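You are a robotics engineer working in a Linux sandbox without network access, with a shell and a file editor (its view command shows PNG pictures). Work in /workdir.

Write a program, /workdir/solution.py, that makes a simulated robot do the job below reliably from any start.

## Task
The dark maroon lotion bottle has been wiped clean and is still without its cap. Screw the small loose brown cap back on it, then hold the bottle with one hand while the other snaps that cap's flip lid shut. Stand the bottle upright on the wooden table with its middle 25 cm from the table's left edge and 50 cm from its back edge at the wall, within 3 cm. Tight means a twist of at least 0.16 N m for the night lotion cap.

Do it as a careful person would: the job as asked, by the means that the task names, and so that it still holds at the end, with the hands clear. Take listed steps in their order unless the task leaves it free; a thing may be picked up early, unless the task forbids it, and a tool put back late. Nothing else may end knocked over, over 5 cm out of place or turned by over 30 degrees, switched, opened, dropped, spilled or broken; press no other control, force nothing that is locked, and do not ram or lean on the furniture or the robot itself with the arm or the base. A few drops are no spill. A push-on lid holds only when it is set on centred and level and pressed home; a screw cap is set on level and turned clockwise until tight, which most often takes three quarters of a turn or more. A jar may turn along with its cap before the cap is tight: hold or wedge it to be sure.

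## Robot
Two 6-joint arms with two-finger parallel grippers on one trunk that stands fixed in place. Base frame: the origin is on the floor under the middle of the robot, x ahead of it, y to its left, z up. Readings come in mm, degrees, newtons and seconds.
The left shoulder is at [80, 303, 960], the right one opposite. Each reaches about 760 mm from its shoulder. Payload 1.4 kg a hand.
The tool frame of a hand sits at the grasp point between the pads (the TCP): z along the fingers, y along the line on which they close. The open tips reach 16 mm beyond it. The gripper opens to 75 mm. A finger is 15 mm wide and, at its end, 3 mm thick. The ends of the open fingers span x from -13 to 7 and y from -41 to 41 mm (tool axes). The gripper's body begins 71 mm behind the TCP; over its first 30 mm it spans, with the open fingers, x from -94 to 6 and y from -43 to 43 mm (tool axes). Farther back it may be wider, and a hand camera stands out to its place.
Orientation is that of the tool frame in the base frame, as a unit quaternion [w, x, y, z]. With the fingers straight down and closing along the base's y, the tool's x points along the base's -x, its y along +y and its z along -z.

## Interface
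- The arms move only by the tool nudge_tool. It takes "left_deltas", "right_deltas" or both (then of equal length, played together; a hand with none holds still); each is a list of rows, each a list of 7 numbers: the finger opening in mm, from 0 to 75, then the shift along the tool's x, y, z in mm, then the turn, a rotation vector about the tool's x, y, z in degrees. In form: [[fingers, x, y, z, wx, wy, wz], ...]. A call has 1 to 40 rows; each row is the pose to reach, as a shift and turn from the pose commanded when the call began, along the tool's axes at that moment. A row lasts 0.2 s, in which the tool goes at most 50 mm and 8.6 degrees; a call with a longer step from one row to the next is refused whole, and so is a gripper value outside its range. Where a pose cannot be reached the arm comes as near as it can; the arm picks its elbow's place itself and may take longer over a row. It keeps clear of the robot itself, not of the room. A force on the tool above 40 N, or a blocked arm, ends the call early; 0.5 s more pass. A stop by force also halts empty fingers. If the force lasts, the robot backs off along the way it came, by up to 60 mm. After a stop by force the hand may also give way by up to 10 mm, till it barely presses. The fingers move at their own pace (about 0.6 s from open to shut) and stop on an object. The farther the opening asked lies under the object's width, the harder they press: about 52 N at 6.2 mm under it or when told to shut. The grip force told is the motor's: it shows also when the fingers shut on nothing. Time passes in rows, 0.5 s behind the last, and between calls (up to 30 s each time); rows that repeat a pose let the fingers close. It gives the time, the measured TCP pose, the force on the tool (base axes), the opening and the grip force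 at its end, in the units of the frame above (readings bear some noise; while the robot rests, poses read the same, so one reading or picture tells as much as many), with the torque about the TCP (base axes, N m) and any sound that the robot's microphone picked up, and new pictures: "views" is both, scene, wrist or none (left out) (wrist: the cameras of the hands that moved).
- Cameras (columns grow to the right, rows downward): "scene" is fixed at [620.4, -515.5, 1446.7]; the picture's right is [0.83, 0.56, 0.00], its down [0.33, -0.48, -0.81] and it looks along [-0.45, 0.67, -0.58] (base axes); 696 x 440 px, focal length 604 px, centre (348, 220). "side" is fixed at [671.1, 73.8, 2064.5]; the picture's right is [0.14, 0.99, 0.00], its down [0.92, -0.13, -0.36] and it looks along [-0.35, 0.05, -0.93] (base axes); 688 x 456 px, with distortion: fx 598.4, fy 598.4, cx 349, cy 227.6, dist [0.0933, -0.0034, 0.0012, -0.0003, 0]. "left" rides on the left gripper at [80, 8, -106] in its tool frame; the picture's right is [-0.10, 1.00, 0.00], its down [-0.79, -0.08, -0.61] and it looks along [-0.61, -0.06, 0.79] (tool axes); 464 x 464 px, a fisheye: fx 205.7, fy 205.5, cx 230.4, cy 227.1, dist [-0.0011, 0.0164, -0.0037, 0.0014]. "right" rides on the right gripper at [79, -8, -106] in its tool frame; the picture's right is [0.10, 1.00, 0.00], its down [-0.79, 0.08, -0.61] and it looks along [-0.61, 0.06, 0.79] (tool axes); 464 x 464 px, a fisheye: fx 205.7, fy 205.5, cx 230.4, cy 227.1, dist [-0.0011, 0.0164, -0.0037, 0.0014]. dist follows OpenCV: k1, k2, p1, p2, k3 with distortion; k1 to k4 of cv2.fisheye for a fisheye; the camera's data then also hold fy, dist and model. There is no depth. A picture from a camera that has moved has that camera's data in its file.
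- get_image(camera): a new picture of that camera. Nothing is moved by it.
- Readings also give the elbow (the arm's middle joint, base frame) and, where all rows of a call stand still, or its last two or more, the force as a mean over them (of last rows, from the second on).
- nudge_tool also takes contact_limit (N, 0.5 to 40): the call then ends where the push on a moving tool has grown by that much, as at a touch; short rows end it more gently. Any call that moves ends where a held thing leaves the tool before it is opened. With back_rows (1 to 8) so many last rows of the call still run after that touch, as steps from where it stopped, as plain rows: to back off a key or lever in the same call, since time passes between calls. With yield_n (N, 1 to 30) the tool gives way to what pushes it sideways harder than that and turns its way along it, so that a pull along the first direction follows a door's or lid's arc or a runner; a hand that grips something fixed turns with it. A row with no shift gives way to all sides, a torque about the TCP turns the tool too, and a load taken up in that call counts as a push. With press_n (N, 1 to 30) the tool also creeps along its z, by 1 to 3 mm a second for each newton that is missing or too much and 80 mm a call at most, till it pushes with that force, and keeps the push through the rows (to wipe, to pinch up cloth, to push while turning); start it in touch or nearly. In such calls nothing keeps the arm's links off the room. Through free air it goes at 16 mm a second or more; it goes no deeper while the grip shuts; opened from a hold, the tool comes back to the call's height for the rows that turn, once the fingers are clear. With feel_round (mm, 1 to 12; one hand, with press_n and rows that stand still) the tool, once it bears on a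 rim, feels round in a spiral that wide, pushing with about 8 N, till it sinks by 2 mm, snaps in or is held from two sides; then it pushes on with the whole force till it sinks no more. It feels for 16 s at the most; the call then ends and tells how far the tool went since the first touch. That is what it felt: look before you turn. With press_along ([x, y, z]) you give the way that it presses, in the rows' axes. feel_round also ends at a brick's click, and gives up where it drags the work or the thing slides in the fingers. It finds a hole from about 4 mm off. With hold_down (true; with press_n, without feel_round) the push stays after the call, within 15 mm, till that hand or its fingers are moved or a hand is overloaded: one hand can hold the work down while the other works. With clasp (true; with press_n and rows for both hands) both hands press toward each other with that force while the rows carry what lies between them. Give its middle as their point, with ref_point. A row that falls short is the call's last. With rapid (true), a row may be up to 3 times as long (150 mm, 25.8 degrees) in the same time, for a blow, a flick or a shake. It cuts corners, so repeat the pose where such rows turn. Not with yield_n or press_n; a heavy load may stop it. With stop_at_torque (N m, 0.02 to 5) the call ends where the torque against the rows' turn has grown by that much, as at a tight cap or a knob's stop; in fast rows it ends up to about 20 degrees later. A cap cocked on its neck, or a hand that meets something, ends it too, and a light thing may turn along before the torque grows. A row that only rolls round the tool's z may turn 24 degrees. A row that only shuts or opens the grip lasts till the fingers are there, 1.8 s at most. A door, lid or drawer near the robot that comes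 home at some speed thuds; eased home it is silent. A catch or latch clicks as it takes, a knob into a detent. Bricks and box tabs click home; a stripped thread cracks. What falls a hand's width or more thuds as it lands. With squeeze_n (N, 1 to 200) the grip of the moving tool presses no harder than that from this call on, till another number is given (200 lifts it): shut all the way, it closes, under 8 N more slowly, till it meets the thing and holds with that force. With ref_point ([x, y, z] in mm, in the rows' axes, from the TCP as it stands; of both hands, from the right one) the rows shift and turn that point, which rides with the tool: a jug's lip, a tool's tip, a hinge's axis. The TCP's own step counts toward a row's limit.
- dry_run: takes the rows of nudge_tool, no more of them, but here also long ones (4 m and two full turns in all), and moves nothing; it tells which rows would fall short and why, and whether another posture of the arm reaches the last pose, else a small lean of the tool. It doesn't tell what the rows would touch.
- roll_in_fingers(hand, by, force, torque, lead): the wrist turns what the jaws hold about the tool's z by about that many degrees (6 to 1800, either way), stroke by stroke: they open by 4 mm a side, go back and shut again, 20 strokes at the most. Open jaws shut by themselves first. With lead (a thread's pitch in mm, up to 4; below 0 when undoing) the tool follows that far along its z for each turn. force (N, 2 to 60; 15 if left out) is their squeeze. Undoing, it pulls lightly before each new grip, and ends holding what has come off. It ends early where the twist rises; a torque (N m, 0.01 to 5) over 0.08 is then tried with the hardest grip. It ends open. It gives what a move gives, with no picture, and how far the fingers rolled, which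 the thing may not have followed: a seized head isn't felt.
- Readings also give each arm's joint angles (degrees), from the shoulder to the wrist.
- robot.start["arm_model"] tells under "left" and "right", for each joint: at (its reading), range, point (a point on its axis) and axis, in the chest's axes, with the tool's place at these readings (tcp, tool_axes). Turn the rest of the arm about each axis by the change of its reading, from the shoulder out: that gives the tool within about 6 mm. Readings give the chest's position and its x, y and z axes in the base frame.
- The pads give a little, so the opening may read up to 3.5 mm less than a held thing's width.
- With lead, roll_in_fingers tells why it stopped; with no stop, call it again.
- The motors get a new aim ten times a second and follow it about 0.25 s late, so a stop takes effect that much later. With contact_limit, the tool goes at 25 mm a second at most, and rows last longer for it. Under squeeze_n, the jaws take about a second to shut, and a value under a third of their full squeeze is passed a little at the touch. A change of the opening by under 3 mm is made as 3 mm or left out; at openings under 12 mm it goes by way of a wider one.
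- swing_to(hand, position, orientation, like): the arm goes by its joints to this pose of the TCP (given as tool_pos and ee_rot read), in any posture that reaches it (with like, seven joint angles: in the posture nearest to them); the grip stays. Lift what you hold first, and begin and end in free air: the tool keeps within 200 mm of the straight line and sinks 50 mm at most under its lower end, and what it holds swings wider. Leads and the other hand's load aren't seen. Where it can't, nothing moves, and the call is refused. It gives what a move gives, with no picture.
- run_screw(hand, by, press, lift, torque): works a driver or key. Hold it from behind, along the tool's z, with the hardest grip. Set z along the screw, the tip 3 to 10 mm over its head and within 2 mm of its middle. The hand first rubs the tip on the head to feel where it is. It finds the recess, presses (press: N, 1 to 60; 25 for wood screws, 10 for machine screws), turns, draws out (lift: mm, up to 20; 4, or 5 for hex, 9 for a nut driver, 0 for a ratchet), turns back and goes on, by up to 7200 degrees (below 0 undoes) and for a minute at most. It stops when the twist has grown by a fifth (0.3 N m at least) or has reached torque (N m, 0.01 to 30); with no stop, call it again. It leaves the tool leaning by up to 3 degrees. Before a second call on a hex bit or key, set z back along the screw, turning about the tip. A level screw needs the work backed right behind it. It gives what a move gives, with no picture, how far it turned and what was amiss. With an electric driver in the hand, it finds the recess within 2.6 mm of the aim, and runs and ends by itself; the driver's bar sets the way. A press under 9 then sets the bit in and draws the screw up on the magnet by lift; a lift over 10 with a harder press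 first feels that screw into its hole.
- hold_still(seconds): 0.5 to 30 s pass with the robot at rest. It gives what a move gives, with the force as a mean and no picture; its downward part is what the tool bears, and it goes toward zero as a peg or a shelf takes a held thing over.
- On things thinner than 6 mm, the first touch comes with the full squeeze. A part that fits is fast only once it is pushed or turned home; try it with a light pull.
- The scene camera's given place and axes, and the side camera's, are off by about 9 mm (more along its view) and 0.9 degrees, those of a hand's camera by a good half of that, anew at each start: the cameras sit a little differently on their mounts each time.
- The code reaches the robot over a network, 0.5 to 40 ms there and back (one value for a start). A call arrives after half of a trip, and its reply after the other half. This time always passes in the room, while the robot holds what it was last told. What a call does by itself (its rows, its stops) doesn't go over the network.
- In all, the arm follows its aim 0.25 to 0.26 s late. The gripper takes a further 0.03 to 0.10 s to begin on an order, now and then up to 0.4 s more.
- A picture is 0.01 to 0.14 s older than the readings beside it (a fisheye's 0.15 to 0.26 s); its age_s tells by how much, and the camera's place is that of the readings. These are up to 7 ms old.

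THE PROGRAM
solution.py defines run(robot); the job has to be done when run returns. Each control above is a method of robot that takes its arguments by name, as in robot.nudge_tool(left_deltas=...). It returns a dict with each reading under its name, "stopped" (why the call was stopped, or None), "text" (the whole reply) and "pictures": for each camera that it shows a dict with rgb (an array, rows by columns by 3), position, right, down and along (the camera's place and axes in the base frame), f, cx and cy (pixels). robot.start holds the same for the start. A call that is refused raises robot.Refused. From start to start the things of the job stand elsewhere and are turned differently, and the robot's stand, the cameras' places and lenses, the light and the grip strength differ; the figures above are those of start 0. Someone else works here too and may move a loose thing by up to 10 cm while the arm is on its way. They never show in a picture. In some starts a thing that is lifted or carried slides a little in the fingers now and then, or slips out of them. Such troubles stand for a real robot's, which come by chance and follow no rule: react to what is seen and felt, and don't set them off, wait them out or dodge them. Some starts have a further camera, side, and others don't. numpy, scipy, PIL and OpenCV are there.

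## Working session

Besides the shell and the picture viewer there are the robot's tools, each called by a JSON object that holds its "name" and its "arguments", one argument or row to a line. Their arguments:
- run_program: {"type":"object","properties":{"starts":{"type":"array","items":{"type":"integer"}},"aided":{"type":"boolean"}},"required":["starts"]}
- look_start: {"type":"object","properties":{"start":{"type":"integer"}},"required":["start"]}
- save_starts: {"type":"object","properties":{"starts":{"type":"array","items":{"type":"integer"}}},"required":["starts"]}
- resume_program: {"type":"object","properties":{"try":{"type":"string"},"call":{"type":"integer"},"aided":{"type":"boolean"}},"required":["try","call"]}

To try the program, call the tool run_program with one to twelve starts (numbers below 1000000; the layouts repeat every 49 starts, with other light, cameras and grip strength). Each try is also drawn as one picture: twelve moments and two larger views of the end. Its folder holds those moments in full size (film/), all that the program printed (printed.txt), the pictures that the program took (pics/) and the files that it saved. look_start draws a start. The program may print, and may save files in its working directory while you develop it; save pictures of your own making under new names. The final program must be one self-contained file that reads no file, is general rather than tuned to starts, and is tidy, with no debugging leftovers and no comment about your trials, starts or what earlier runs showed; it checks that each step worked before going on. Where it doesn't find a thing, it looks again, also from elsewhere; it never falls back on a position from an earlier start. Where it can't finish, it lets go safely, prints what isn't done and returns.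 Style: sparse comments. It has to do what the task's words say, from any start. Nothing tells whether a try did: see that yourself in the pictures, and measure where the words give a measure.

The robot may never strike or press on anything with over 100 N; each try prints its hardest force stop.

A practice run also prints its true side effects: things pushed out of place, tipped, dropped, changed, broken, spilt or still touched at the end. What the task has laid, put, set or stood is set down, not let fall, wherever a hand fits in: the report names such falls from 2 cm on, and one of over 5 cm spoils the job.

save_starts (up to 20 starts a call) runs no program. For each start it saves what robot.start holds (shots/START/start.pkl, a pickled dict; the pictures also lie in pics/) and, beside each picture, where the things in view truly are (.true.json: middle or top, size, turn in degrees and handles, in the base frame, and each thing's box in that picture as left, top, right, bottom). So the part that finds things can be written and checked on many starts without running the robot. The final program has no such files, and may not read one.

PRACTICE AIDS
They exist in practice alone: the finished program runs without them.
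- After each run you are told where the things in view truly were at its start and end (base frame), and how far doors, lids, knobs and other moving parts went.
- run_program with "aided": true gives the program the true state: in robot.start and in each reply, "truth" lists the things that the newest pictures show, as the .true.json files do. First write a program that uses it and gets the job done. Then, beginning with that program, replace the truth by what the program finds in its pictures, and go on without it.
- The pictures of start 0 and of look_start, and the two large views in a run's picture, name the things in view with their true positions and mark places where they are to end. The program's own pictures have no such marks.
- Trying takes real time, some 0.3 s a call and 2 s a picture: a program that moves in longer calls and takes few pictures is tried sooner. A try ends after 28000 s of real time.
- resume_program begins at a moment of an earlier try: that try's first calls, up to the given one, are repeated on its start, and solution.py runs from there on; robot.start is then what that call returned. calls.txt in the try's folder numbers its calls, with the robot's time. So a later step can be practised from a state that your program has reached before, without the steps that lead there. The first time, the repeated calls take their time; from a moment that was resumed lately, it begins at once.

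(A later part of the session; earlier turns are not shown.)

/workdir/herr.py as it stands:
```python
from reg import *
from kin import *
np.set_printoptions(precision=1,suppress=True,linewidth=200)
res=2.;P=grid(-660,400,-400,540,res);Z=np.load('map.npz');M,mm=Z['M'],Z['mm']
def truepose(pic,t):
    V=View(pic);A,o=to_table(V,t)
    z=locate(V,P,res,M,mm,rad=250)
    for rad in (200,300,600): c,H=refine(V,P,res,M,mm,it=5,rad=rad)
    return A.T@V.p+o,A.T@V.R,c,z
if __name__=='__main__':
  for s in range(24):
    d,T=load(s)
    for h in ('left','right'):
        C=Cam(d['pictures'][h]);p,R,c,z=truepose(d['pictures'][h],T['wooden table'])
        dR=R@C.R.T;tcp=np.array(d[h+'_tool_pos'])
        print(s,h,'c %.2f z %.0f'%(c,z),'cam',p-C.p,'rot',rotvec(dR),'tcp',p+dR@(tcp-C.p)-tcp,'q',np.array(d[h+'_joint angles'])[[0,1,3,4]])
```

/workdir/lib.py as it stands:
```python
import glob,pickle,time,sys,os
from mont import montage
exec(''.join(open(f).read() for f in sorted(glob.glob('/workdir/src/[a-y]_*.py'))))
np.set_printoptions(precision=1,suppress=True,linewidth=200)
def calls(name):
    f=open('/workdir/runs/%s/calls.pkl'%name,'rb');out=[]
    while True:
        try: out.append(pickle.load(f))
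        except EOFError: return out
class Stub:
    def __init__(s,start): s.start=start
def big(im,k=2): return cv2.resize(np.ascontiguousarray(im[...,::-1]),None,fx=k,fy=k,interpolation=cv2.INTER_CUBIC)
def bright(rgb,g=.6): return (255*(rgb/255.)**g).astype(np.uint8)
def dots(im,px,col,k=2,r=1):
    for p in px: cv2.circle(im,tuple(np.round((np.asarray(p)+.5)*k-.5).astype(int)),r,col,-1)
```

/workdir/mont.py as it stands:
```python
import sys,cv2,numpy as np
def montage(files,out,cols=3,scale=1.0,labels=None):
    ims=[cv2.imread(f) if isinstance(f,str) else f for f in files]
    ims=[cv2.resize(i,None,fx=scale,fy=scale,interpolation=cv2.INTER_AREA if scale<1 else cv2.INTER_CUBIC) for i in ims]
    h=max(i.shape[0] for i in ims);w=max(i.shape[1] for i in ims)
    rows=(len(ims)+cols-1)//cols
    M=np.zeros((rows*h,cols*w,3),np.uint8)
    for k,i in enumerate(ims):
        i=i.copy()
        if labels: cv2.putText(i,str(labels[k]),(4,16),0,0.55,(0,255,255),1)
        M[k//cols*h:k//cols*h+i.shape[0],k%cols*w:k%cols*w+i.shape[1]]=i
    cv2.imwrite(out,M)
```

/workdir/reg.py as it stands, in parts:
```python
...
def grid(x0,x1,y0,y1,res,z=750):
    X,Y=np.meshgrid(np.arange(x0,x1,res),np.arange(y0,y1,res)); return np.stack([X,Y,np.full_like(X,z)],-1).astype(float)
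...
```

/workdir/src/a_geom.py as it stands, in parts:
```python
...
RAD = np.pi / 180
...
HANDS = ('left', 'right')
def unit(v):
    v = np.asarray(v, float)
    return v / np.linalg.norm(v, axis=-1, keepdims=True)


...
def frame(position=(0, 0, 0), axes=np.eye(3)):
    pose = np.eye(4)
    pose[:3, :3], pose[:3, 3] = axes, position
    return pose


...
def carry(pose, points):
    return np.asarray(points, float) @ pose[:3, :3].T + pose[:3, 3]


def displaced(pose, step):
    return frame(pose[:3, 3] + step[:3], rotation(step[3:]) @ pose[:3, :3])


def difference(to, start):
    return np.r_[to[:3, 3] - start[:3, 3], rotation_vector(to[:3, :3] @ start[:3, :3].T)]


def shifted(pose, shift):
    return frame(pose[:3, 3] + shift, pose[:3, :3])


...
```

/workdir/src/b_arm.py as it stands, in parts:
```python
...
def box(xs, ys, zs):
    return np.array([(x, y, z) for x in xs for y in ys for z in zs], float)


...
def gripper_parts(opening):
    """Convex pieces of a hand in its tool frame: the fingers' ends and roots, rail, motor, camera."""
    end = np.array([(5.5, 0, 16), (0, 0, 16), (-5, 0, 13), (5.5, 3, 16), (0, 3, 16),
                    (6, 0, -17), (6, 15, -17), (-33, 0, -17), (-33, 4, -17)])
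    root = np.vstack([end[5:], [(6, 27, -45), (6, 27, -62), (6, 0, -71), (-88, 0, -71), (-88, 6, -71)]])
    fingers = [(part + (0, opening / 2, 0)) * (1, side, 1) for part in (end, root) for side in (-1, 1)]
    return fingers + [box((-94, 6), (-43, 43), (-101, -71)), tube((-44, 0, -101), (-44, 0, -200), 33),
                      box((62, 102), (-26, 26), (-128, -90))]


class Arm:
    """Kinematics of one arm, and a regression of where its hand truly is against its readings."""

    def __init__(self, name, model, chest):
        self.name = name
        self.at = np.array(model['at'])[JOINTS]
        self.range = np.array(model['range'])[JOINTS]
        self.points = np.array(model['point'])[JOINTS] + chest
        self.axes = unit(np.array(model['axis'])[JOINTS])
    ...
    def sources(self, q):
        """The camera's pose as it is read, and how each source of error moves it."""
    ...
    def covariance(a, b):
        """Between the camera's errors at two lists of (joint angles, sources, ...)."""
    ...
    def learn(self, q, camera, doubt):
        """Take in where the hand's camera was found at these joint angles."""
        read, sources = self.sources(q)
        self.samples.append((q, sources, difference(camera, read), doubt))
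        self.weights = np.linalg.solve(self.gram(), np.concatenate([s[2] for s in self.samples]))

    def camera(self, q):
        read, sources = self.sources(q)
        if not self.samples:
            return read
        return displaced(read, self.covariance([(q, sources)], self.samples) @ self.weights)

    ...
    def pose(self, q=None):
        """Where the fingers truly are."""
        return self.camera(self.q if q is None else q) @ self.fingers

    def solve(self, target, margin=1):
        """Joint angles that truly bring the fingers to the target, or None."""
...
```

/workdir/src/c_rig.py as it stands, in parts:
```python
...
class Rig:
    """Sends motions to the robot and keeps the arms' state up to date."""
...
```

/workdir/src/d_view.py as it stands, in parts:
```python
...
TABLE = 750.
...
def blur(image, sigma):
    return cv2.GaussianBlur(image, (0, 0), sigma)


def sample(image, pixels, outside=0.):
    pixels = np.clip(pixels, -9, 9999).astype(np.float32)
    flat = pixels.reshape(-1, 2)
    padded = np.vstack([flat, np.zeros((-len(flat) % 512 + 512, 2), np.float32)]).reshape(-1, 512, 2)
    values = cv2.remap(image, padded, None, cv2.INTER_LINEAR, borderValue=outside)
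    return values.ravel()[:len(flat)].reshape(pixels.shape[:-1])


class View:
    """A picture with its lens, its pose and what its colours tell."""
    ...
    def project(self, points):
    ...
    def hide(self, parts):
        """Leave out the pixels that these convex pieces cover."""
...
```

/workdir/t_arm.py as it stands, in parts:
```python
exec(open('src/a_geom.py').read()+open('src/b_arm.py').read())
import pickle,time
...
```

```bash
cd /workdir; cat >> src/d_view.py <<'E'

    def read_colours(self, usual):
        """Rate each pixel against the wood's colour; returns that colour's hue and saturation."""
        red, green, blue = cv2.split(blur(self.rgb.astype(np.float32), .9))
        chroma = np.maximum(red - blue, 1)
        hue, saturation = (green - blue) / chroma, chroma / (red + 1)
        likely = (hue > .4) & (hue < .66) & (saturation > .55) & (red > 45) & (self.free > 0)
        if likely.sum() > 8000:
            usual = np.median(hue[likely]), np.median(saturation[likely])
        self.tint = (green - blue - usual[0] * (red - blue)) / np.maximum(chroma, 14)
        self.saturation = saturation / usual[1]
        wood = ((np.abs(self.tint) < .075) & (self.saturation > .62) & (red > 30) & (self.free > 0)).astype(np.uint8)
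        wood = cv2.morphologyEx(wood, cv2.MORPH_OPEN, np.ones((3, 3), np.uint8))
        self.wood = cv2.morphologyEx(wood, cv2.MORPH_CLOSE, np.ones((3, 3), np.uint8)).astype(np.float32)
        self.inner_wood = cv2.erode(self.wood, np.ones((5, 5), np.uint8), borderValue=0)
        self.light = self.rgb[..., :2].astype(np.float32).sum(-1)
        return usual

    def footprint(self, points):
        """The length on the table that a pixel covers, along the line of sight."""
        ray = points - self.position
        return (ray ** 2).sum(-1) / np.abs(ray[..., 2]) / self.focal[0]
E
cat > src/e_map.py <<'E'


# ---------------------------------------------------------------- the table's grain as a map

MAP_CORNER, MAP_SIZE = np.array([60., -600.]), np.array([1120., 1400.])
FIXED_CAMERA_ERROR = np.array([9, 9, 9, .8, .8, .8])


def table_grid(pitch):
    x, y = np.meshgrid(*[corner + np.arange(0, size, pitch) for corner, size in zip(MAP_CORNER, MAP_SIZE)])
    return np.stack([x, y, np.full_like(x, TABLE)], -1)


def plane_motion(view, points, slopes):
    """How the map's value under a pixel changes as the camera shifts and turns."""
    ray = points - view.position
    normal = np.column_stack([slopes, -(slopes * ray[:, :2]).sum(1) / ray[:, 2]])
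    return np.hstack([normal, np.cross(ray, normal) * RAD])


class Mosaic:
    """The grain seen from above, blended from many pictures, for finding where a camera truly was."""

    def __init__(self, pitch):
        self.pitch, self.grid = pitch, table_grid(pitch)
        self.value = self.weight = self.slopes = None

    def flatten(self, view, reach=500):
        """The view's grain on the table's plane: the window of the map, the grain and its weight."""
        middle = view.position + unit(view.pose[:3, 2]) * (100 if view.fisheye else 500)
        reach = reach if view.fisheye else 2000
        low, high = np.maximum((middle[:2] - MAP_CORNER + [[-reach], [reach]]) / self.pitch, 8 * np.array([[0], [1]]))
        window = np.s_[int(low[1]):int(high[1]), int(low[0]):int(high[0])]
        points = self.grid[window]
        pixels, footprint = view.project(points), view.footprint(points) / self.pitch
        if not hasattr(view, 'log_light'):
            view.log_light = np.log(view.light + 10)
            view.soft_light = blur(view.log_light, 1.6)
        soft = np.clip(2 - 3 * footprint, 0, 1).astype(np.float32)
        light = sample(view.log_light, pixels) * (1 - soft) + sample(view.soft_light, pixels) * soft
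        mask = ((sample(view.inner_wood, pixels) > .99) & (footprint < 3.5)).astype(np.float32)
        cover = blur(mask, 5) + 1e-4
        grain = blur(light * mask, 1) / (blur(mask, 1) + 1e-4) - blur(light * mask, 5) / cover
        grain = np.clip(grain, -.15, .15) * mask
        grain = np.clip(grain / np.sqrt(blur(grain ** 2, 5) / cover + .008 ** 2), -2.5, 2.5)
        return window, grain, (mask * cover / (1 + (footprint / 1.3) ** 3)).astype(np.float32)

    def build(self, views):
        layers = [self.flatten(view) for view in views]
        total, self.weight = np.zeros((2, *self.grid.shape[:2]), np.float32)
        for window, grain, weight in layers:
            total[window] += grain * weight
            self.weight[window] += weight
        self.value = total / (self.weight + 1e-6)
        self.slopes = np.stack(np.gradient(self.value, self.pitch)[::-1], -1)
        self.slopes *= cv2.erode((self.weight > 0).astype(np.uint8), np.ones((3, 3), np.uint8))[..., None]
        return layers

    def search(self, view, turns, span):
        """Try these turns of the camera, each with all shifts within the span, and keep the best match."""
        start, best, steps = view.pose, (0, view.pose), int(span / self.pitch)
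        for turn in turns:
            view.pose = displaced(start, np.r_[0, 0, 0, turn])
            window, grain, weight = self.flatten(view, 300)
            trust = np.minimum(self.weight[window] * 3, 1)
            shape = [fft.next_fast_len(n + steps, True) for n in grain.shape]
            match, overlap = [
                np.roll(fft.irfft2(np.conj(fft.rfft2(a, shape)) * fft.rfft2(b, shape), shape),
                        (steps, steps), (0, 1))[:2 * steps + 1, :2 * steps + 1]
                for a, b in ((grain * weight, self.value[window] * trust), (weight, trust))]
            score = match / np.sqrt(np.maximum(overlap, 0) + 200)
            row, column = np.unravel_index(score.argmax(), score.shape)
            if score.max() > best[0]:
                best = score.max(), shifted(view.pose, np.array([column - steps, row - steps, 0]) * self.pitch)
        view.pose = best[1]

    def align(self, view, expected, doubt, rounds=6, reach=500):
        """Refine the camera's pose; returns how well the grain agrees, and what the picture alone tells."""
        agreement, information = 0, np.zeros((6, 6))
        for _ in range(rounds):
            window, grain, weight = self.flatten(view, reach)
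            weight = weight * np.minimum(self.weight[window] * 3, 1)
            used = weight > .02
            if used.sum() < 300:
                return 0, information
            seen, known, weight = grain[used], self.value[window][used], weight[used]
            agreement = (weight * seen) @ known / np.sqrt((weight @ seen ** 2) * (weight @ known ** 2))
            motion = plane_motion(view, self.grid[window][used], self.slopes[window][used])
            weighted = motion.T * (weight / (1 + (seen - known) ** 2 / 2) / 30)
            information, prior = weighted @ motion, np.linalg.inv(doubt)
            pull = 1.7 * weighted @ (seen - known) - prior @ difference(view.pose, expected)
            step = np.linalg.solve(information + prior, pull)
            view.pose = displaced(view.pose, step)
            if np.abs(step * [1, 1, 1, 5, 5, 5]).max() < .08:
                break
        return agreement, information

    def adjust(self, views, doubt, rounds):
        """Move all cameras at once till their pictures agree; doubt is the covariance of their given poses."""
        prior = np.linalg.inv(doubt)
        for _ in range(rounds):
            layers = self.build(views)
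            used = self.weight > .05
            used[::2, 1::2] = used[1::2, ::2] = False
            index = np.cumsum(used).reshape(used.shape) - 1
            shared, total = np.zeros((used.sum(), len(views), 6), np.float32), np.full(used.sum(), 1e-6)
            misfit, own, pull = np.zeros(used.sum()), [], []
            for k, (view, (window, grain, weight)) in enumerate(zip(views, layers)):
                here = used[window] & (weight > 0)
                rows, error = index[window][here], (grain - self.value[window])[here]
                motion = plane_motion(view, self.grid[window][here], self.slopes[window][here])
                weight = weight[here] / (1 + error ** 2 / 2) / 15
                shared[rows, k] = weighted = motion * weight[:, None]
                total[rows] += weight
                misfit[rows] += weight * error
                own.append(weighted.T @ motion)
                pull.append(weighted.T @ error)
            shared = shared.reshape(len(total), -1).astype(float)
            information = linalg.block_diag(*own) - (shared.T / total) @ shared
            pull = np.concatenate(pull) - shared.T @ (misfit / total)
            errors = np.concatenate([difference(view.pose, view.given) for view in views])
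            steps = np.linalg.solve(information + prior, 1.5 * pull - prior @ errors)
            for view, step in zip(views, steps.reshape(-1, 6)):
                view.pose = displaced(view.pose, step)
        self.build(views)
E
cat > src/f_eyes.py <<'E'


# ---------------------------------------------------------------- cameras

GOOD_MATCH = .3


class Eyes:
    """Takes pictures and finds where the cameras truly were."""

    def __init__(self, rig):
        self.rig = rig
        self.fixed = {name: None for name in rig.robot.start['pictures'] if name not in HANDS}
        self.colours, self.keys = {}, []
        self.coarse, self.fine = Mosaic(4), Mosaic(2)

    def take(self, name):
        view = View(name, self.rig.robot.get_image(camera=name)['pictures'][name])
        own = self.rig.arms.get(name)
        if own:
            view.q, view.opening = own.q, own.grip
            view.given, view.pose = own.sources(own.q)[0], own.camera(own.q)
            view.hide([carry(own.pose(), part) for part in gripper_parts(own.grip)[:-1]])
        elif self.fixed[name] is not None:
            view.pose = self.fixed[name]
        self.colours[name] = view.read_colours(self.colours.get(name, (.53, .75)))
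        return view

    def joint_doubt(self, views):
        doubt = np.diag(np.tile(FIXED_CAMERA_ERROR ** 2, len(views)))
        for hand, arm in self.rig.arms.items():
            own = [k for k, view in enumerate(views) if view.name == hand]
            if own:
                known = [(views[k].q, arm.sources(views[k].q)[1]) for k in own]
                rows = (6 * np.array(own)[:, None] + np.arange(6)).ravel()
                doubt[np.ix_(rows, rows)] = arm.covariance(known, known)
        return doubt

    def locate(self, view, doubt):
        """Match a view to the map, with a search as wide as its pose is in doubt."""
        expected, spread = view.pose, np.sqrt(np.diag(doubt))
        for widen in (0, 1):
            view.pose = expected
            axes = [np.arange(-int(2.2 * s / step + .5 + widen), int(2.2 * s / step + .5 + widen) + 1) * step
                    for s, step in zip(spread[3:], (4, 4, 2.5))]
            self.coarse.search(view, box(*axes), 40 + 25 * spread[3:].max() + 30 * widen)
            self.coarse.align(view, expected, 4 * doubt, 4, 200)
            agreement, _ = self.coarse.align(view, expected, 4 * doubt, 6)
            error = difference(view.pose, expected)
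            if agreement > GOOD_MATCH + .1:
                return agreement
        view.pose = expected
        return 0

    def teach(self):
        for arm in self.rig.arms.values():
            arm.samples = []
        for view in self.keys:
            if view.q is None:
                self.fixed[view.name] = view.pose
            else:
                self.rig.arms[view.name].learn(view.q, view.pose, np.diag([.5, .5, .5, .1, .1, .1]) ** 2)

    def make_map(self, views):
        """Join the views one by one, the one that overlaps most first, then settle them all together."""
        def overlap(view):
            window, _, weight = self.coarse.flatten(view)
            return (weight * (np.minimum(self.coarse.weight[window], 1) if self.keys else 1)).sum()

        views, self.keys = list(views), []
        while views:
            view = max([v for v in views if v.q is None and not self.keys] or views, key=overlap)
            views.remove(view)
            doubt = np.diag(FIXED_CAMERA_ERROR ** 2)
            if view.q is not None:
                arm = self.rig.arms[view.name]
                view.pose, doubt = arm.camera(view.q), arm.doubt(view.q)
            loose = np.diag([6, 6, 4, .5, .5, .5]) ** 2
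            view.match = self.locate(view, doubt + loose) if self.keys else 1
            if view.match:
                self.keys.append(view)
                self.coarse.adjust(self.keys, self.joint_doubt(self.keys), 3)
                self.teach()
        self.fine.adjust(self.keys, self.joint_doubt(self.keys), 6)
        self.coarse.build(self.keys)
        self.teach()
E
cat >> lib.py <<'E'
class Tape:
    def __init__(s,name):
        s.C=calls(name); s.start=s.C[0][2]; s.n=0; s.T={}
        for c in s.C:
            for t in c[2].get('truth') or []: s.T.setdefault(t['name'],t)
    def get_image(s,camera): return s.C[s.n][2]
    def pics(s,g):
        for s.n,(name,k,r) in enumerate(s.C):
            if 'left_tool_pos' in r: g.take(r)
            if name=='get_image': yield k['camera']
def survey(name):
    t=Tape(name);g=Rig(t);e=Eyes(g);V=[e.take(c) for c in t.pics(g)];e.make_map(V);return t,g,e,V
E
cat > t2.py <<'E'
from lib import *
import herr
for s in sys.argv[1:]:
    t0=time.time();t,g,e,V=survey('018_start'+s);print(s,'%.1fs'%(time.time()-t0),' '.join('%s %.2f'%(v.name[0:2],v.match) for v in V),{k:np.round(c,2).tolist() for k,c in e.colours.items()})
    pickle.dump([(v.pose,v.match) for v in V],open('v/sv%s.pkl'%s,'wb'))
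    D=[]
    for v in V:
        p=dict(rgb=v.rgb,position=v.position,right=v.pose[:3,0],down=v.pose[:3,1],along=v.pose[:3,2],f=v.focal[0],fy=v.focal[1],cx=v.centre[0],cy=v.centre[1],model='fisheye' if v.fisheye else None,dist=v.dist)
        pp,RR,c,z=herr.truepose(p,t.T['wooden table']);D.append(difference(v.pose,frame(pp,RR)))
    print('   mean',np.mean(D,0),'sd',np.std(D,0))
    if len(sys.argv)==2:
        for v,d in zip(V,D): print(v.name,d,difference(v.pose,v.given))
        m=np.clip(128+50*e.fine.value,0,255).astype(np.uint8)[::-1]
        ims=[cv2.cvtColor(m,cv2.COLOR_GRAY2BGR)]+[np.where(v.wood[...,None]>0,bright(v.rgb)[...,::-1]//2+np.uint8([0,90,0]),bright(v.rgb)[...,::-1]) for v in V[2:]]
        montage([cv2.resize(i,(500,500*i.shape[0]//i.shape[1])) if k else cv2.resize(i,(400,500)) for k,i in enumerate(ims)],'v/a.png',3)
E
python3 t2.py 7
```

```text
7 9.3s le 0.83 ri 0.89 sc 0.88 si 1.00 le 0.77 le 0.69 le 0.89 ri 0.81 ri 0.78 ri 0.94 {'left': [0.49000000953674316, 0.8199999928474426], 'right': [0.5899999737739563, 0.7799999713897705], 'scene': [0.5699999928474426, 0.7900000214576721], 'side': [0.5799999833106995, 0.75]}
   mean [ 4.9 -3.6  0.4  0.   0.   1.1] sd [21.8 22.2  0.8  0.1  0.2  1.6]
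left [-6.7  1.8  2.2  0.2  0.1  0.7] [ 3.5  1.5 18.1 -2.2  4.4  0.2]
right [-1.1  4.8 -0.9 -0.3 -0.4  0.4] [-2.3  0.6  3.8 -0.5 -3.7 -0.8]
scene [ 70. -70.   0.   0.   0.   6.] [-13.9  -8.   -6.8  -0.2   0.5   0.8]
side [ 0.   4.6 -0.5  0.1  0.   0.5] [ 5.   5.5  6.8  0.4  0.1 -0. ]
left [-4.6  3.6  0.8  0.   0.1  0.6] [ 8.8 11.7 14.   3.8  4.   0.2]
left [-2.8  3.8  0.4 -0.   0.   0.5] [ 2.7  9.1 10.6  2.5  4.9 -0.2]
left [-4.   4.8  0.   0.   0.   0.6] [-9.8 11.   1.8  2.   5.4 -0.4]
right [0.4 2.3 0.3 0.1 0.1 0.7] [-8.9  6.9  4.3  2.7 -2.3 -0.6]
right [-2.1  3.4  0.1  0.  -0.   0.5] [-4.7  5.1  7.3  0.8 -2.8 -0.4]
right [-0.5  4.9  1.1 -0.1  0.1  0.5] [-8.3  5.4  8.6  1.6 -2.8 -0. ]
```

View /workdir/v/a.png

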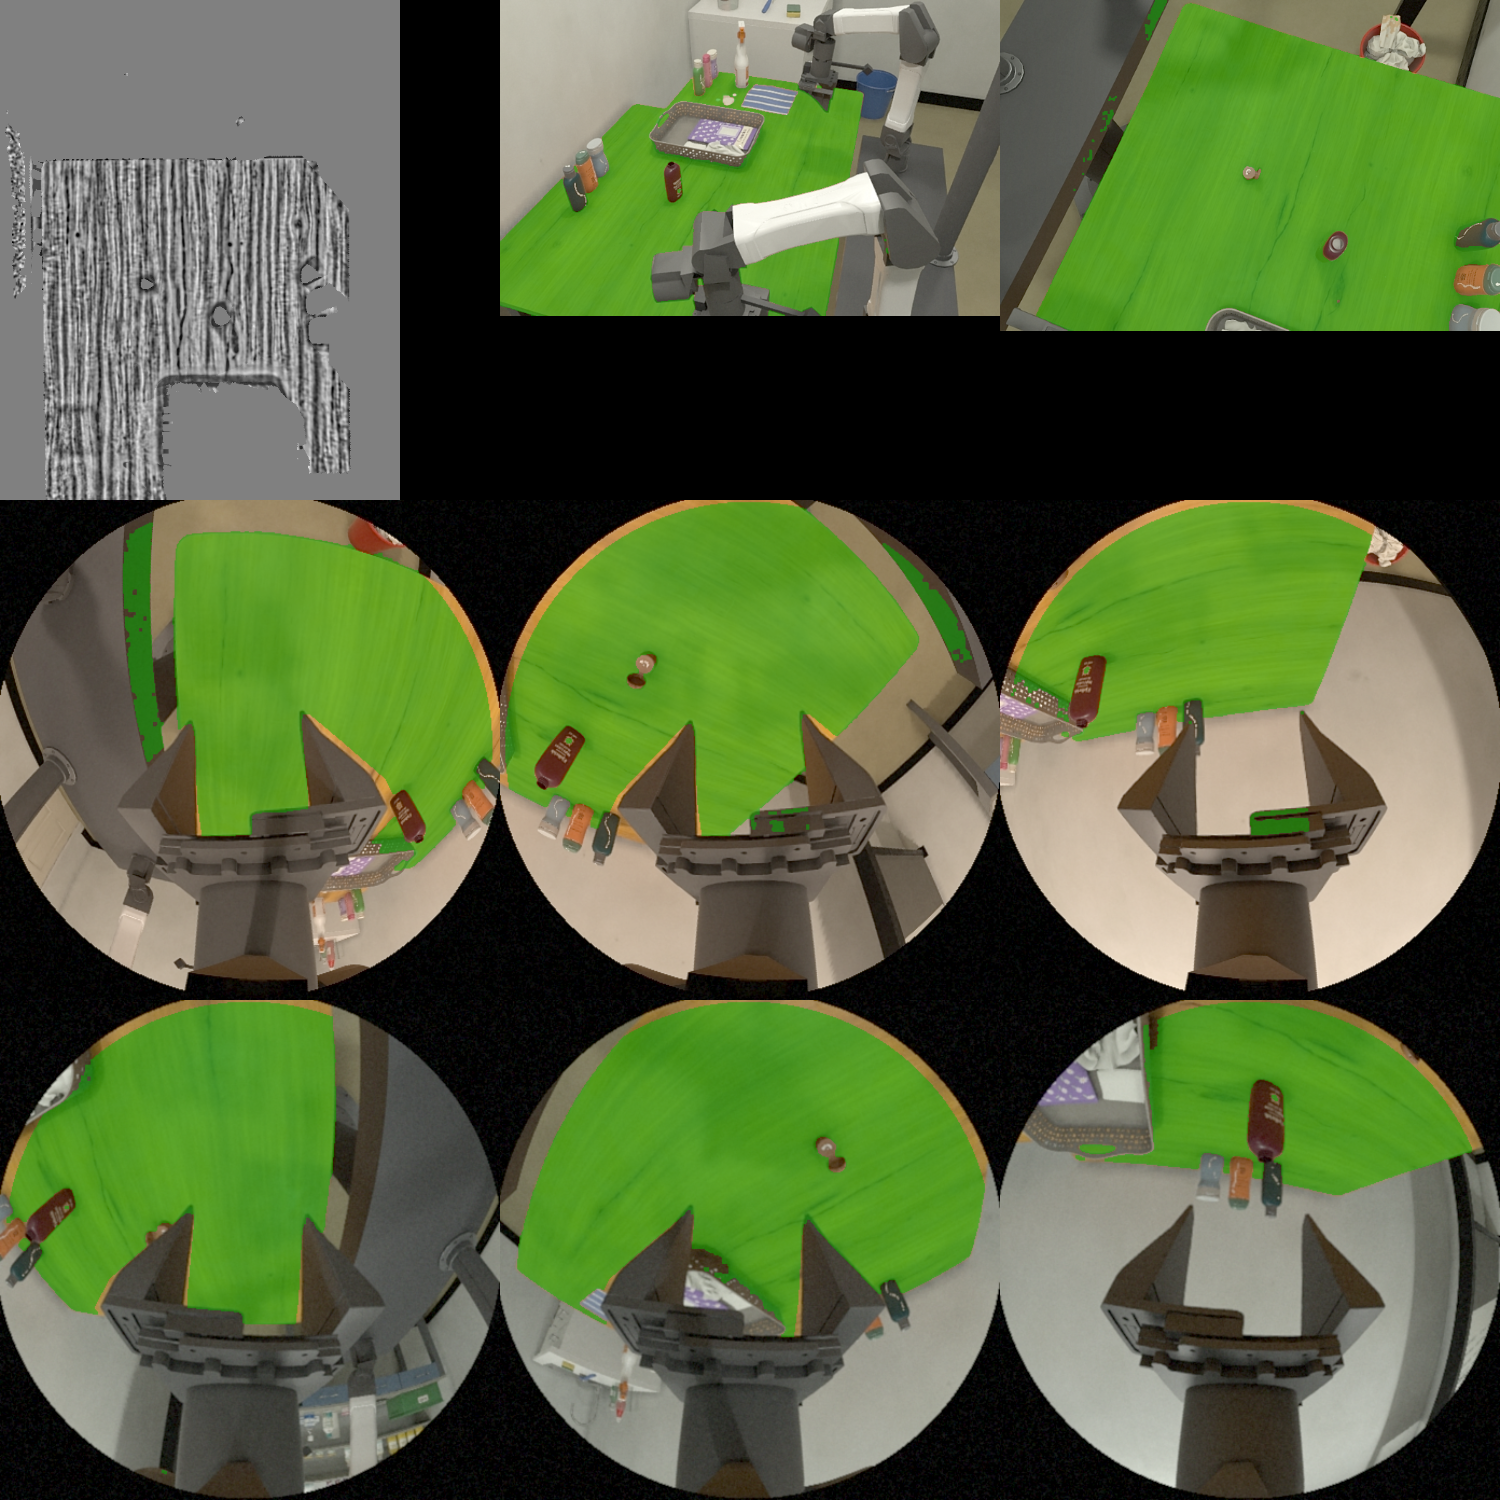

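```bash
cd /workdir; python3 - <<'E'
s=open('src/b_arm.py').read()
s=s.replace("""    return fingers + [box((-94, 6), (-43, 43), (-101, -71)), tube""","""    rack = box((-30, 7), (-52, 52), (-76, -61))
    return fingers + [rack, box((-94, 6), (-43, 43), (-101, -71)), tube""")
s=s.replace("the fingers' ends and roots, rail,","the fingers' ends and roots, racks, body,")
s=s.replace("""class Arm:""","""STAND = np.array([(-160., -425., 800.), (165., 425., 862.)])
STAND_FRONT = [box((90, STAND[1, 0] + 5), (y, y + 72), STAND[:, 2]) for y in range(-430, 420, 72)]


class Arm:""")
open('src/b_arm.py','w').write(s)
s=open('src/f_eyes.py').read()
s=s.replace("""        self.colours[name] =""","""        view.hide(STAND_FRONT)
        self.colours[name] =""")
open('src/f_eyes.py','w').write(s)
s=open('t2.py').read()
s=s.replace("print('   mean',np.mean(D,0),'sd',np.std(D,0))","H=np.array([d for d,v in zip(D,V) if v.fisheye]);print('   mean',np.mean(H,0),'sd',np.std(H,0),'max',np.abs(H[:,2:5]).max(0))").replace(",{k:np.round(c,2).tolist() for k,c in e.colours.items()}","")
open('t2.py','w').write(s)
E
python3 t2.py 0 3 13 44 > v/o1 & python3 t2.py 57 76 83 7 > v/o2; wait; cat v/o1 v/o2
```

```text
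0 13.8s le 0.95 ri 0.79 sc 0.91 si 1.00 le 0.70 le 0.65 le 0.86 ri 0.84 ri 0.77 ri 0.86
   mean [ 5.9  3.6 -1.  -0.1 -0.5  0.3] sd [21.8  4.7  1.4  0.3  0.9  1.2] max [3.2 0.9 2.8]
3 13.1s le 0.84 ri 0.87 sc 0.93 si 1.00 le 0.88 le 0.81 le 0.89 ri 0.82 ri 0.79 ri 0.90
   mean [ 7.1 -4.9 -0.2 -0.3  0.1  0.3] sd [ 5.3 20.4  0.9  0.7  0.2  0.8] max [2.2 2.  0.7]
13 11.3s le 0.89 ri 0.51 sc 0.94 si 1.00 le 0.84 le 0.79 le 0.92 ri 0.84 ri 0.79 ri 0.90
   mean [-5.2 -3.9  2.8 -0.2  0.1  0.2] sd [8.2 6.4 5.6 0.6 0.2 0.6] max [17.3  1.7  0.5]
44 13.0s le 0.86 ri 0.87 sc 0.93 si 1.00 le 0.76 le 0.70 le 0.90 ri 0.78 ri 0.76 ri 0.91
   mean [-1.1  1.4 -0.1 -0.   0.  -0.2] sd [1.2 1.  0.9 0.1 0.1 0.1] max [2.2 0.3 0.2]
57 14.2s le 0.84 ri 0.75 sc 0.88 si 1.00 le 0.75 le 0.71 le 0.86 ri 0.81 ri 0.77 ri 0.85
   mean [-9.3  6.  -0.4 -0.   0.1  0.6] sd [2.5 1.6 1.  0.2 0.2 0.1] max [2.1 0.4 0.4]
76 13.3s le 0.80 ri 0.68 sc 0.90 si 1.00 le 0.80 le 0.65 le 0.87 ri 0.86 ri 0.90 ri 0.89
   mean [-12.9   3.7   2.5   0.1   0.1   0.4] sd [19.6  2.   3.1  0.4  1.7  0.9] max [8.1 1.  3.9]
83 11.3s le 0.92 ri 0.75 sc 0.87 si 1.00 le 0.67 le 0.75 le 0.87 ri 0.84 ri 0.78 ri 0.80
   mean [-10.9   2.6  -1.    0.1  -0.8  -0.1] sd [11.9  6.1  4.   0.3  1.6  0.4] max [10.9  0.6  4.9]
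7 12.5s le 0.83 ri 0.89 sc 0.88 si 1.00 le 0.79 le 0.69 le 0.89 ri 0.80 ri 0.78 ri 0.94
   mean [-2.7  3.6  0.6  0.   0.   0.6] sd [2.2 1.1 0.9 0.1 0.2 0.1] max [2.3 0.3 0.4]
```

```bash
cd /workdir; sed -i 's/    if len(sys.argv)==2:/    for v,d,c in zip(V,D,CC):\n        if np.abs(d[3:5]).max()>.5 and v.fisheye: print("     ",V.index(v),v.name,d,difference(v.pose,v.given),"%.2f"%c)\n    if len(sys.argv)==2:/; s/;D.append(/;CC.append(c);D.append(/; s/    D=\[\]/    D=[];CC=[]/' t2.py; python3 t2.py 0 3 13 > v/o1 & python3 t2.py 76 83 > v/o2; wait; cat v/o1 v/o2 | grep -v mean
```

```text
0 13.4s le 0.95 ri 0.79 sc 0.91 si 1.00 le 0.70 le 0.65 le 0.86 ri 0.84 ri 0.77 ri 0.86
      1 right [63.6 16.  -3.2 -0.9 -2.8  3.5] [ 1.7  1.5 -0.8  1.3  1.2  1. ] 0.02
3 9.4s le 0.84 ri 0.87 sc 0.93 si 1.00 le 0.88 le 0.81 le 0.89 ri 0.82 ri 0.79 ri 0.90
      0 left [ 21.1 -58.8   2.2  -2.    0.7   2.4] [-0.6  2.2 13.1  0.7  0.4 -0.6] -0.00
13 6.9s le 0.89 ri 0.51 sc 0.94 si 1.00 le 0.84 le 0.79 le 0.92 ri 0.84 ri 0.79 ri 0.90
      1 right [-26.2 -20.7  17.3  -1.7   0.2  -1.3] [ 0.7 -0.5  3.8 -2.9 -1.6  2. ] 0.07
76 14.1s le 0.80 ri 0.68 sc 0.90 si 1.00 le 0.80 le 0.65 le 0.87 ri 0.86 ri 0.90 ri 0.89
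      1 right [24.   8.3  7.5 -0.3 -3.   0.3] [-9.8  4.2  7.8 -0.3  0.8 -1.2] -0.02
      7 right [-54.4   1.    8.1   1.    3.9   2.7] [-10.   -4.5   8.3  -1.    0.1  -1. ] 0.19
83 10.8s le 0.92 ri 0.75 sc 0.87 si 1.00 le 0.67 le 0.75 le 0.87 ri 0.84 ri 0.78 ri 0.80
      1 right [ 20.2  17.5 -10.9  -0.1  -4.9   1. ] [-2.9  0.2 26.4 -0.2  4.7  1.7] -0.02
      7 right [-16.5  -3.4  -1.7   0.6  -0.2  -0.1] [ 3.7 -5.4 24.6 -5.3  2.3  1.7] 0.75
      8 right [-19.6  -1.4  -1.9   0.4  -0.9  -0.3] [-10.   -5.6  12.   -4.9   2.8   2. ] 0.78
```

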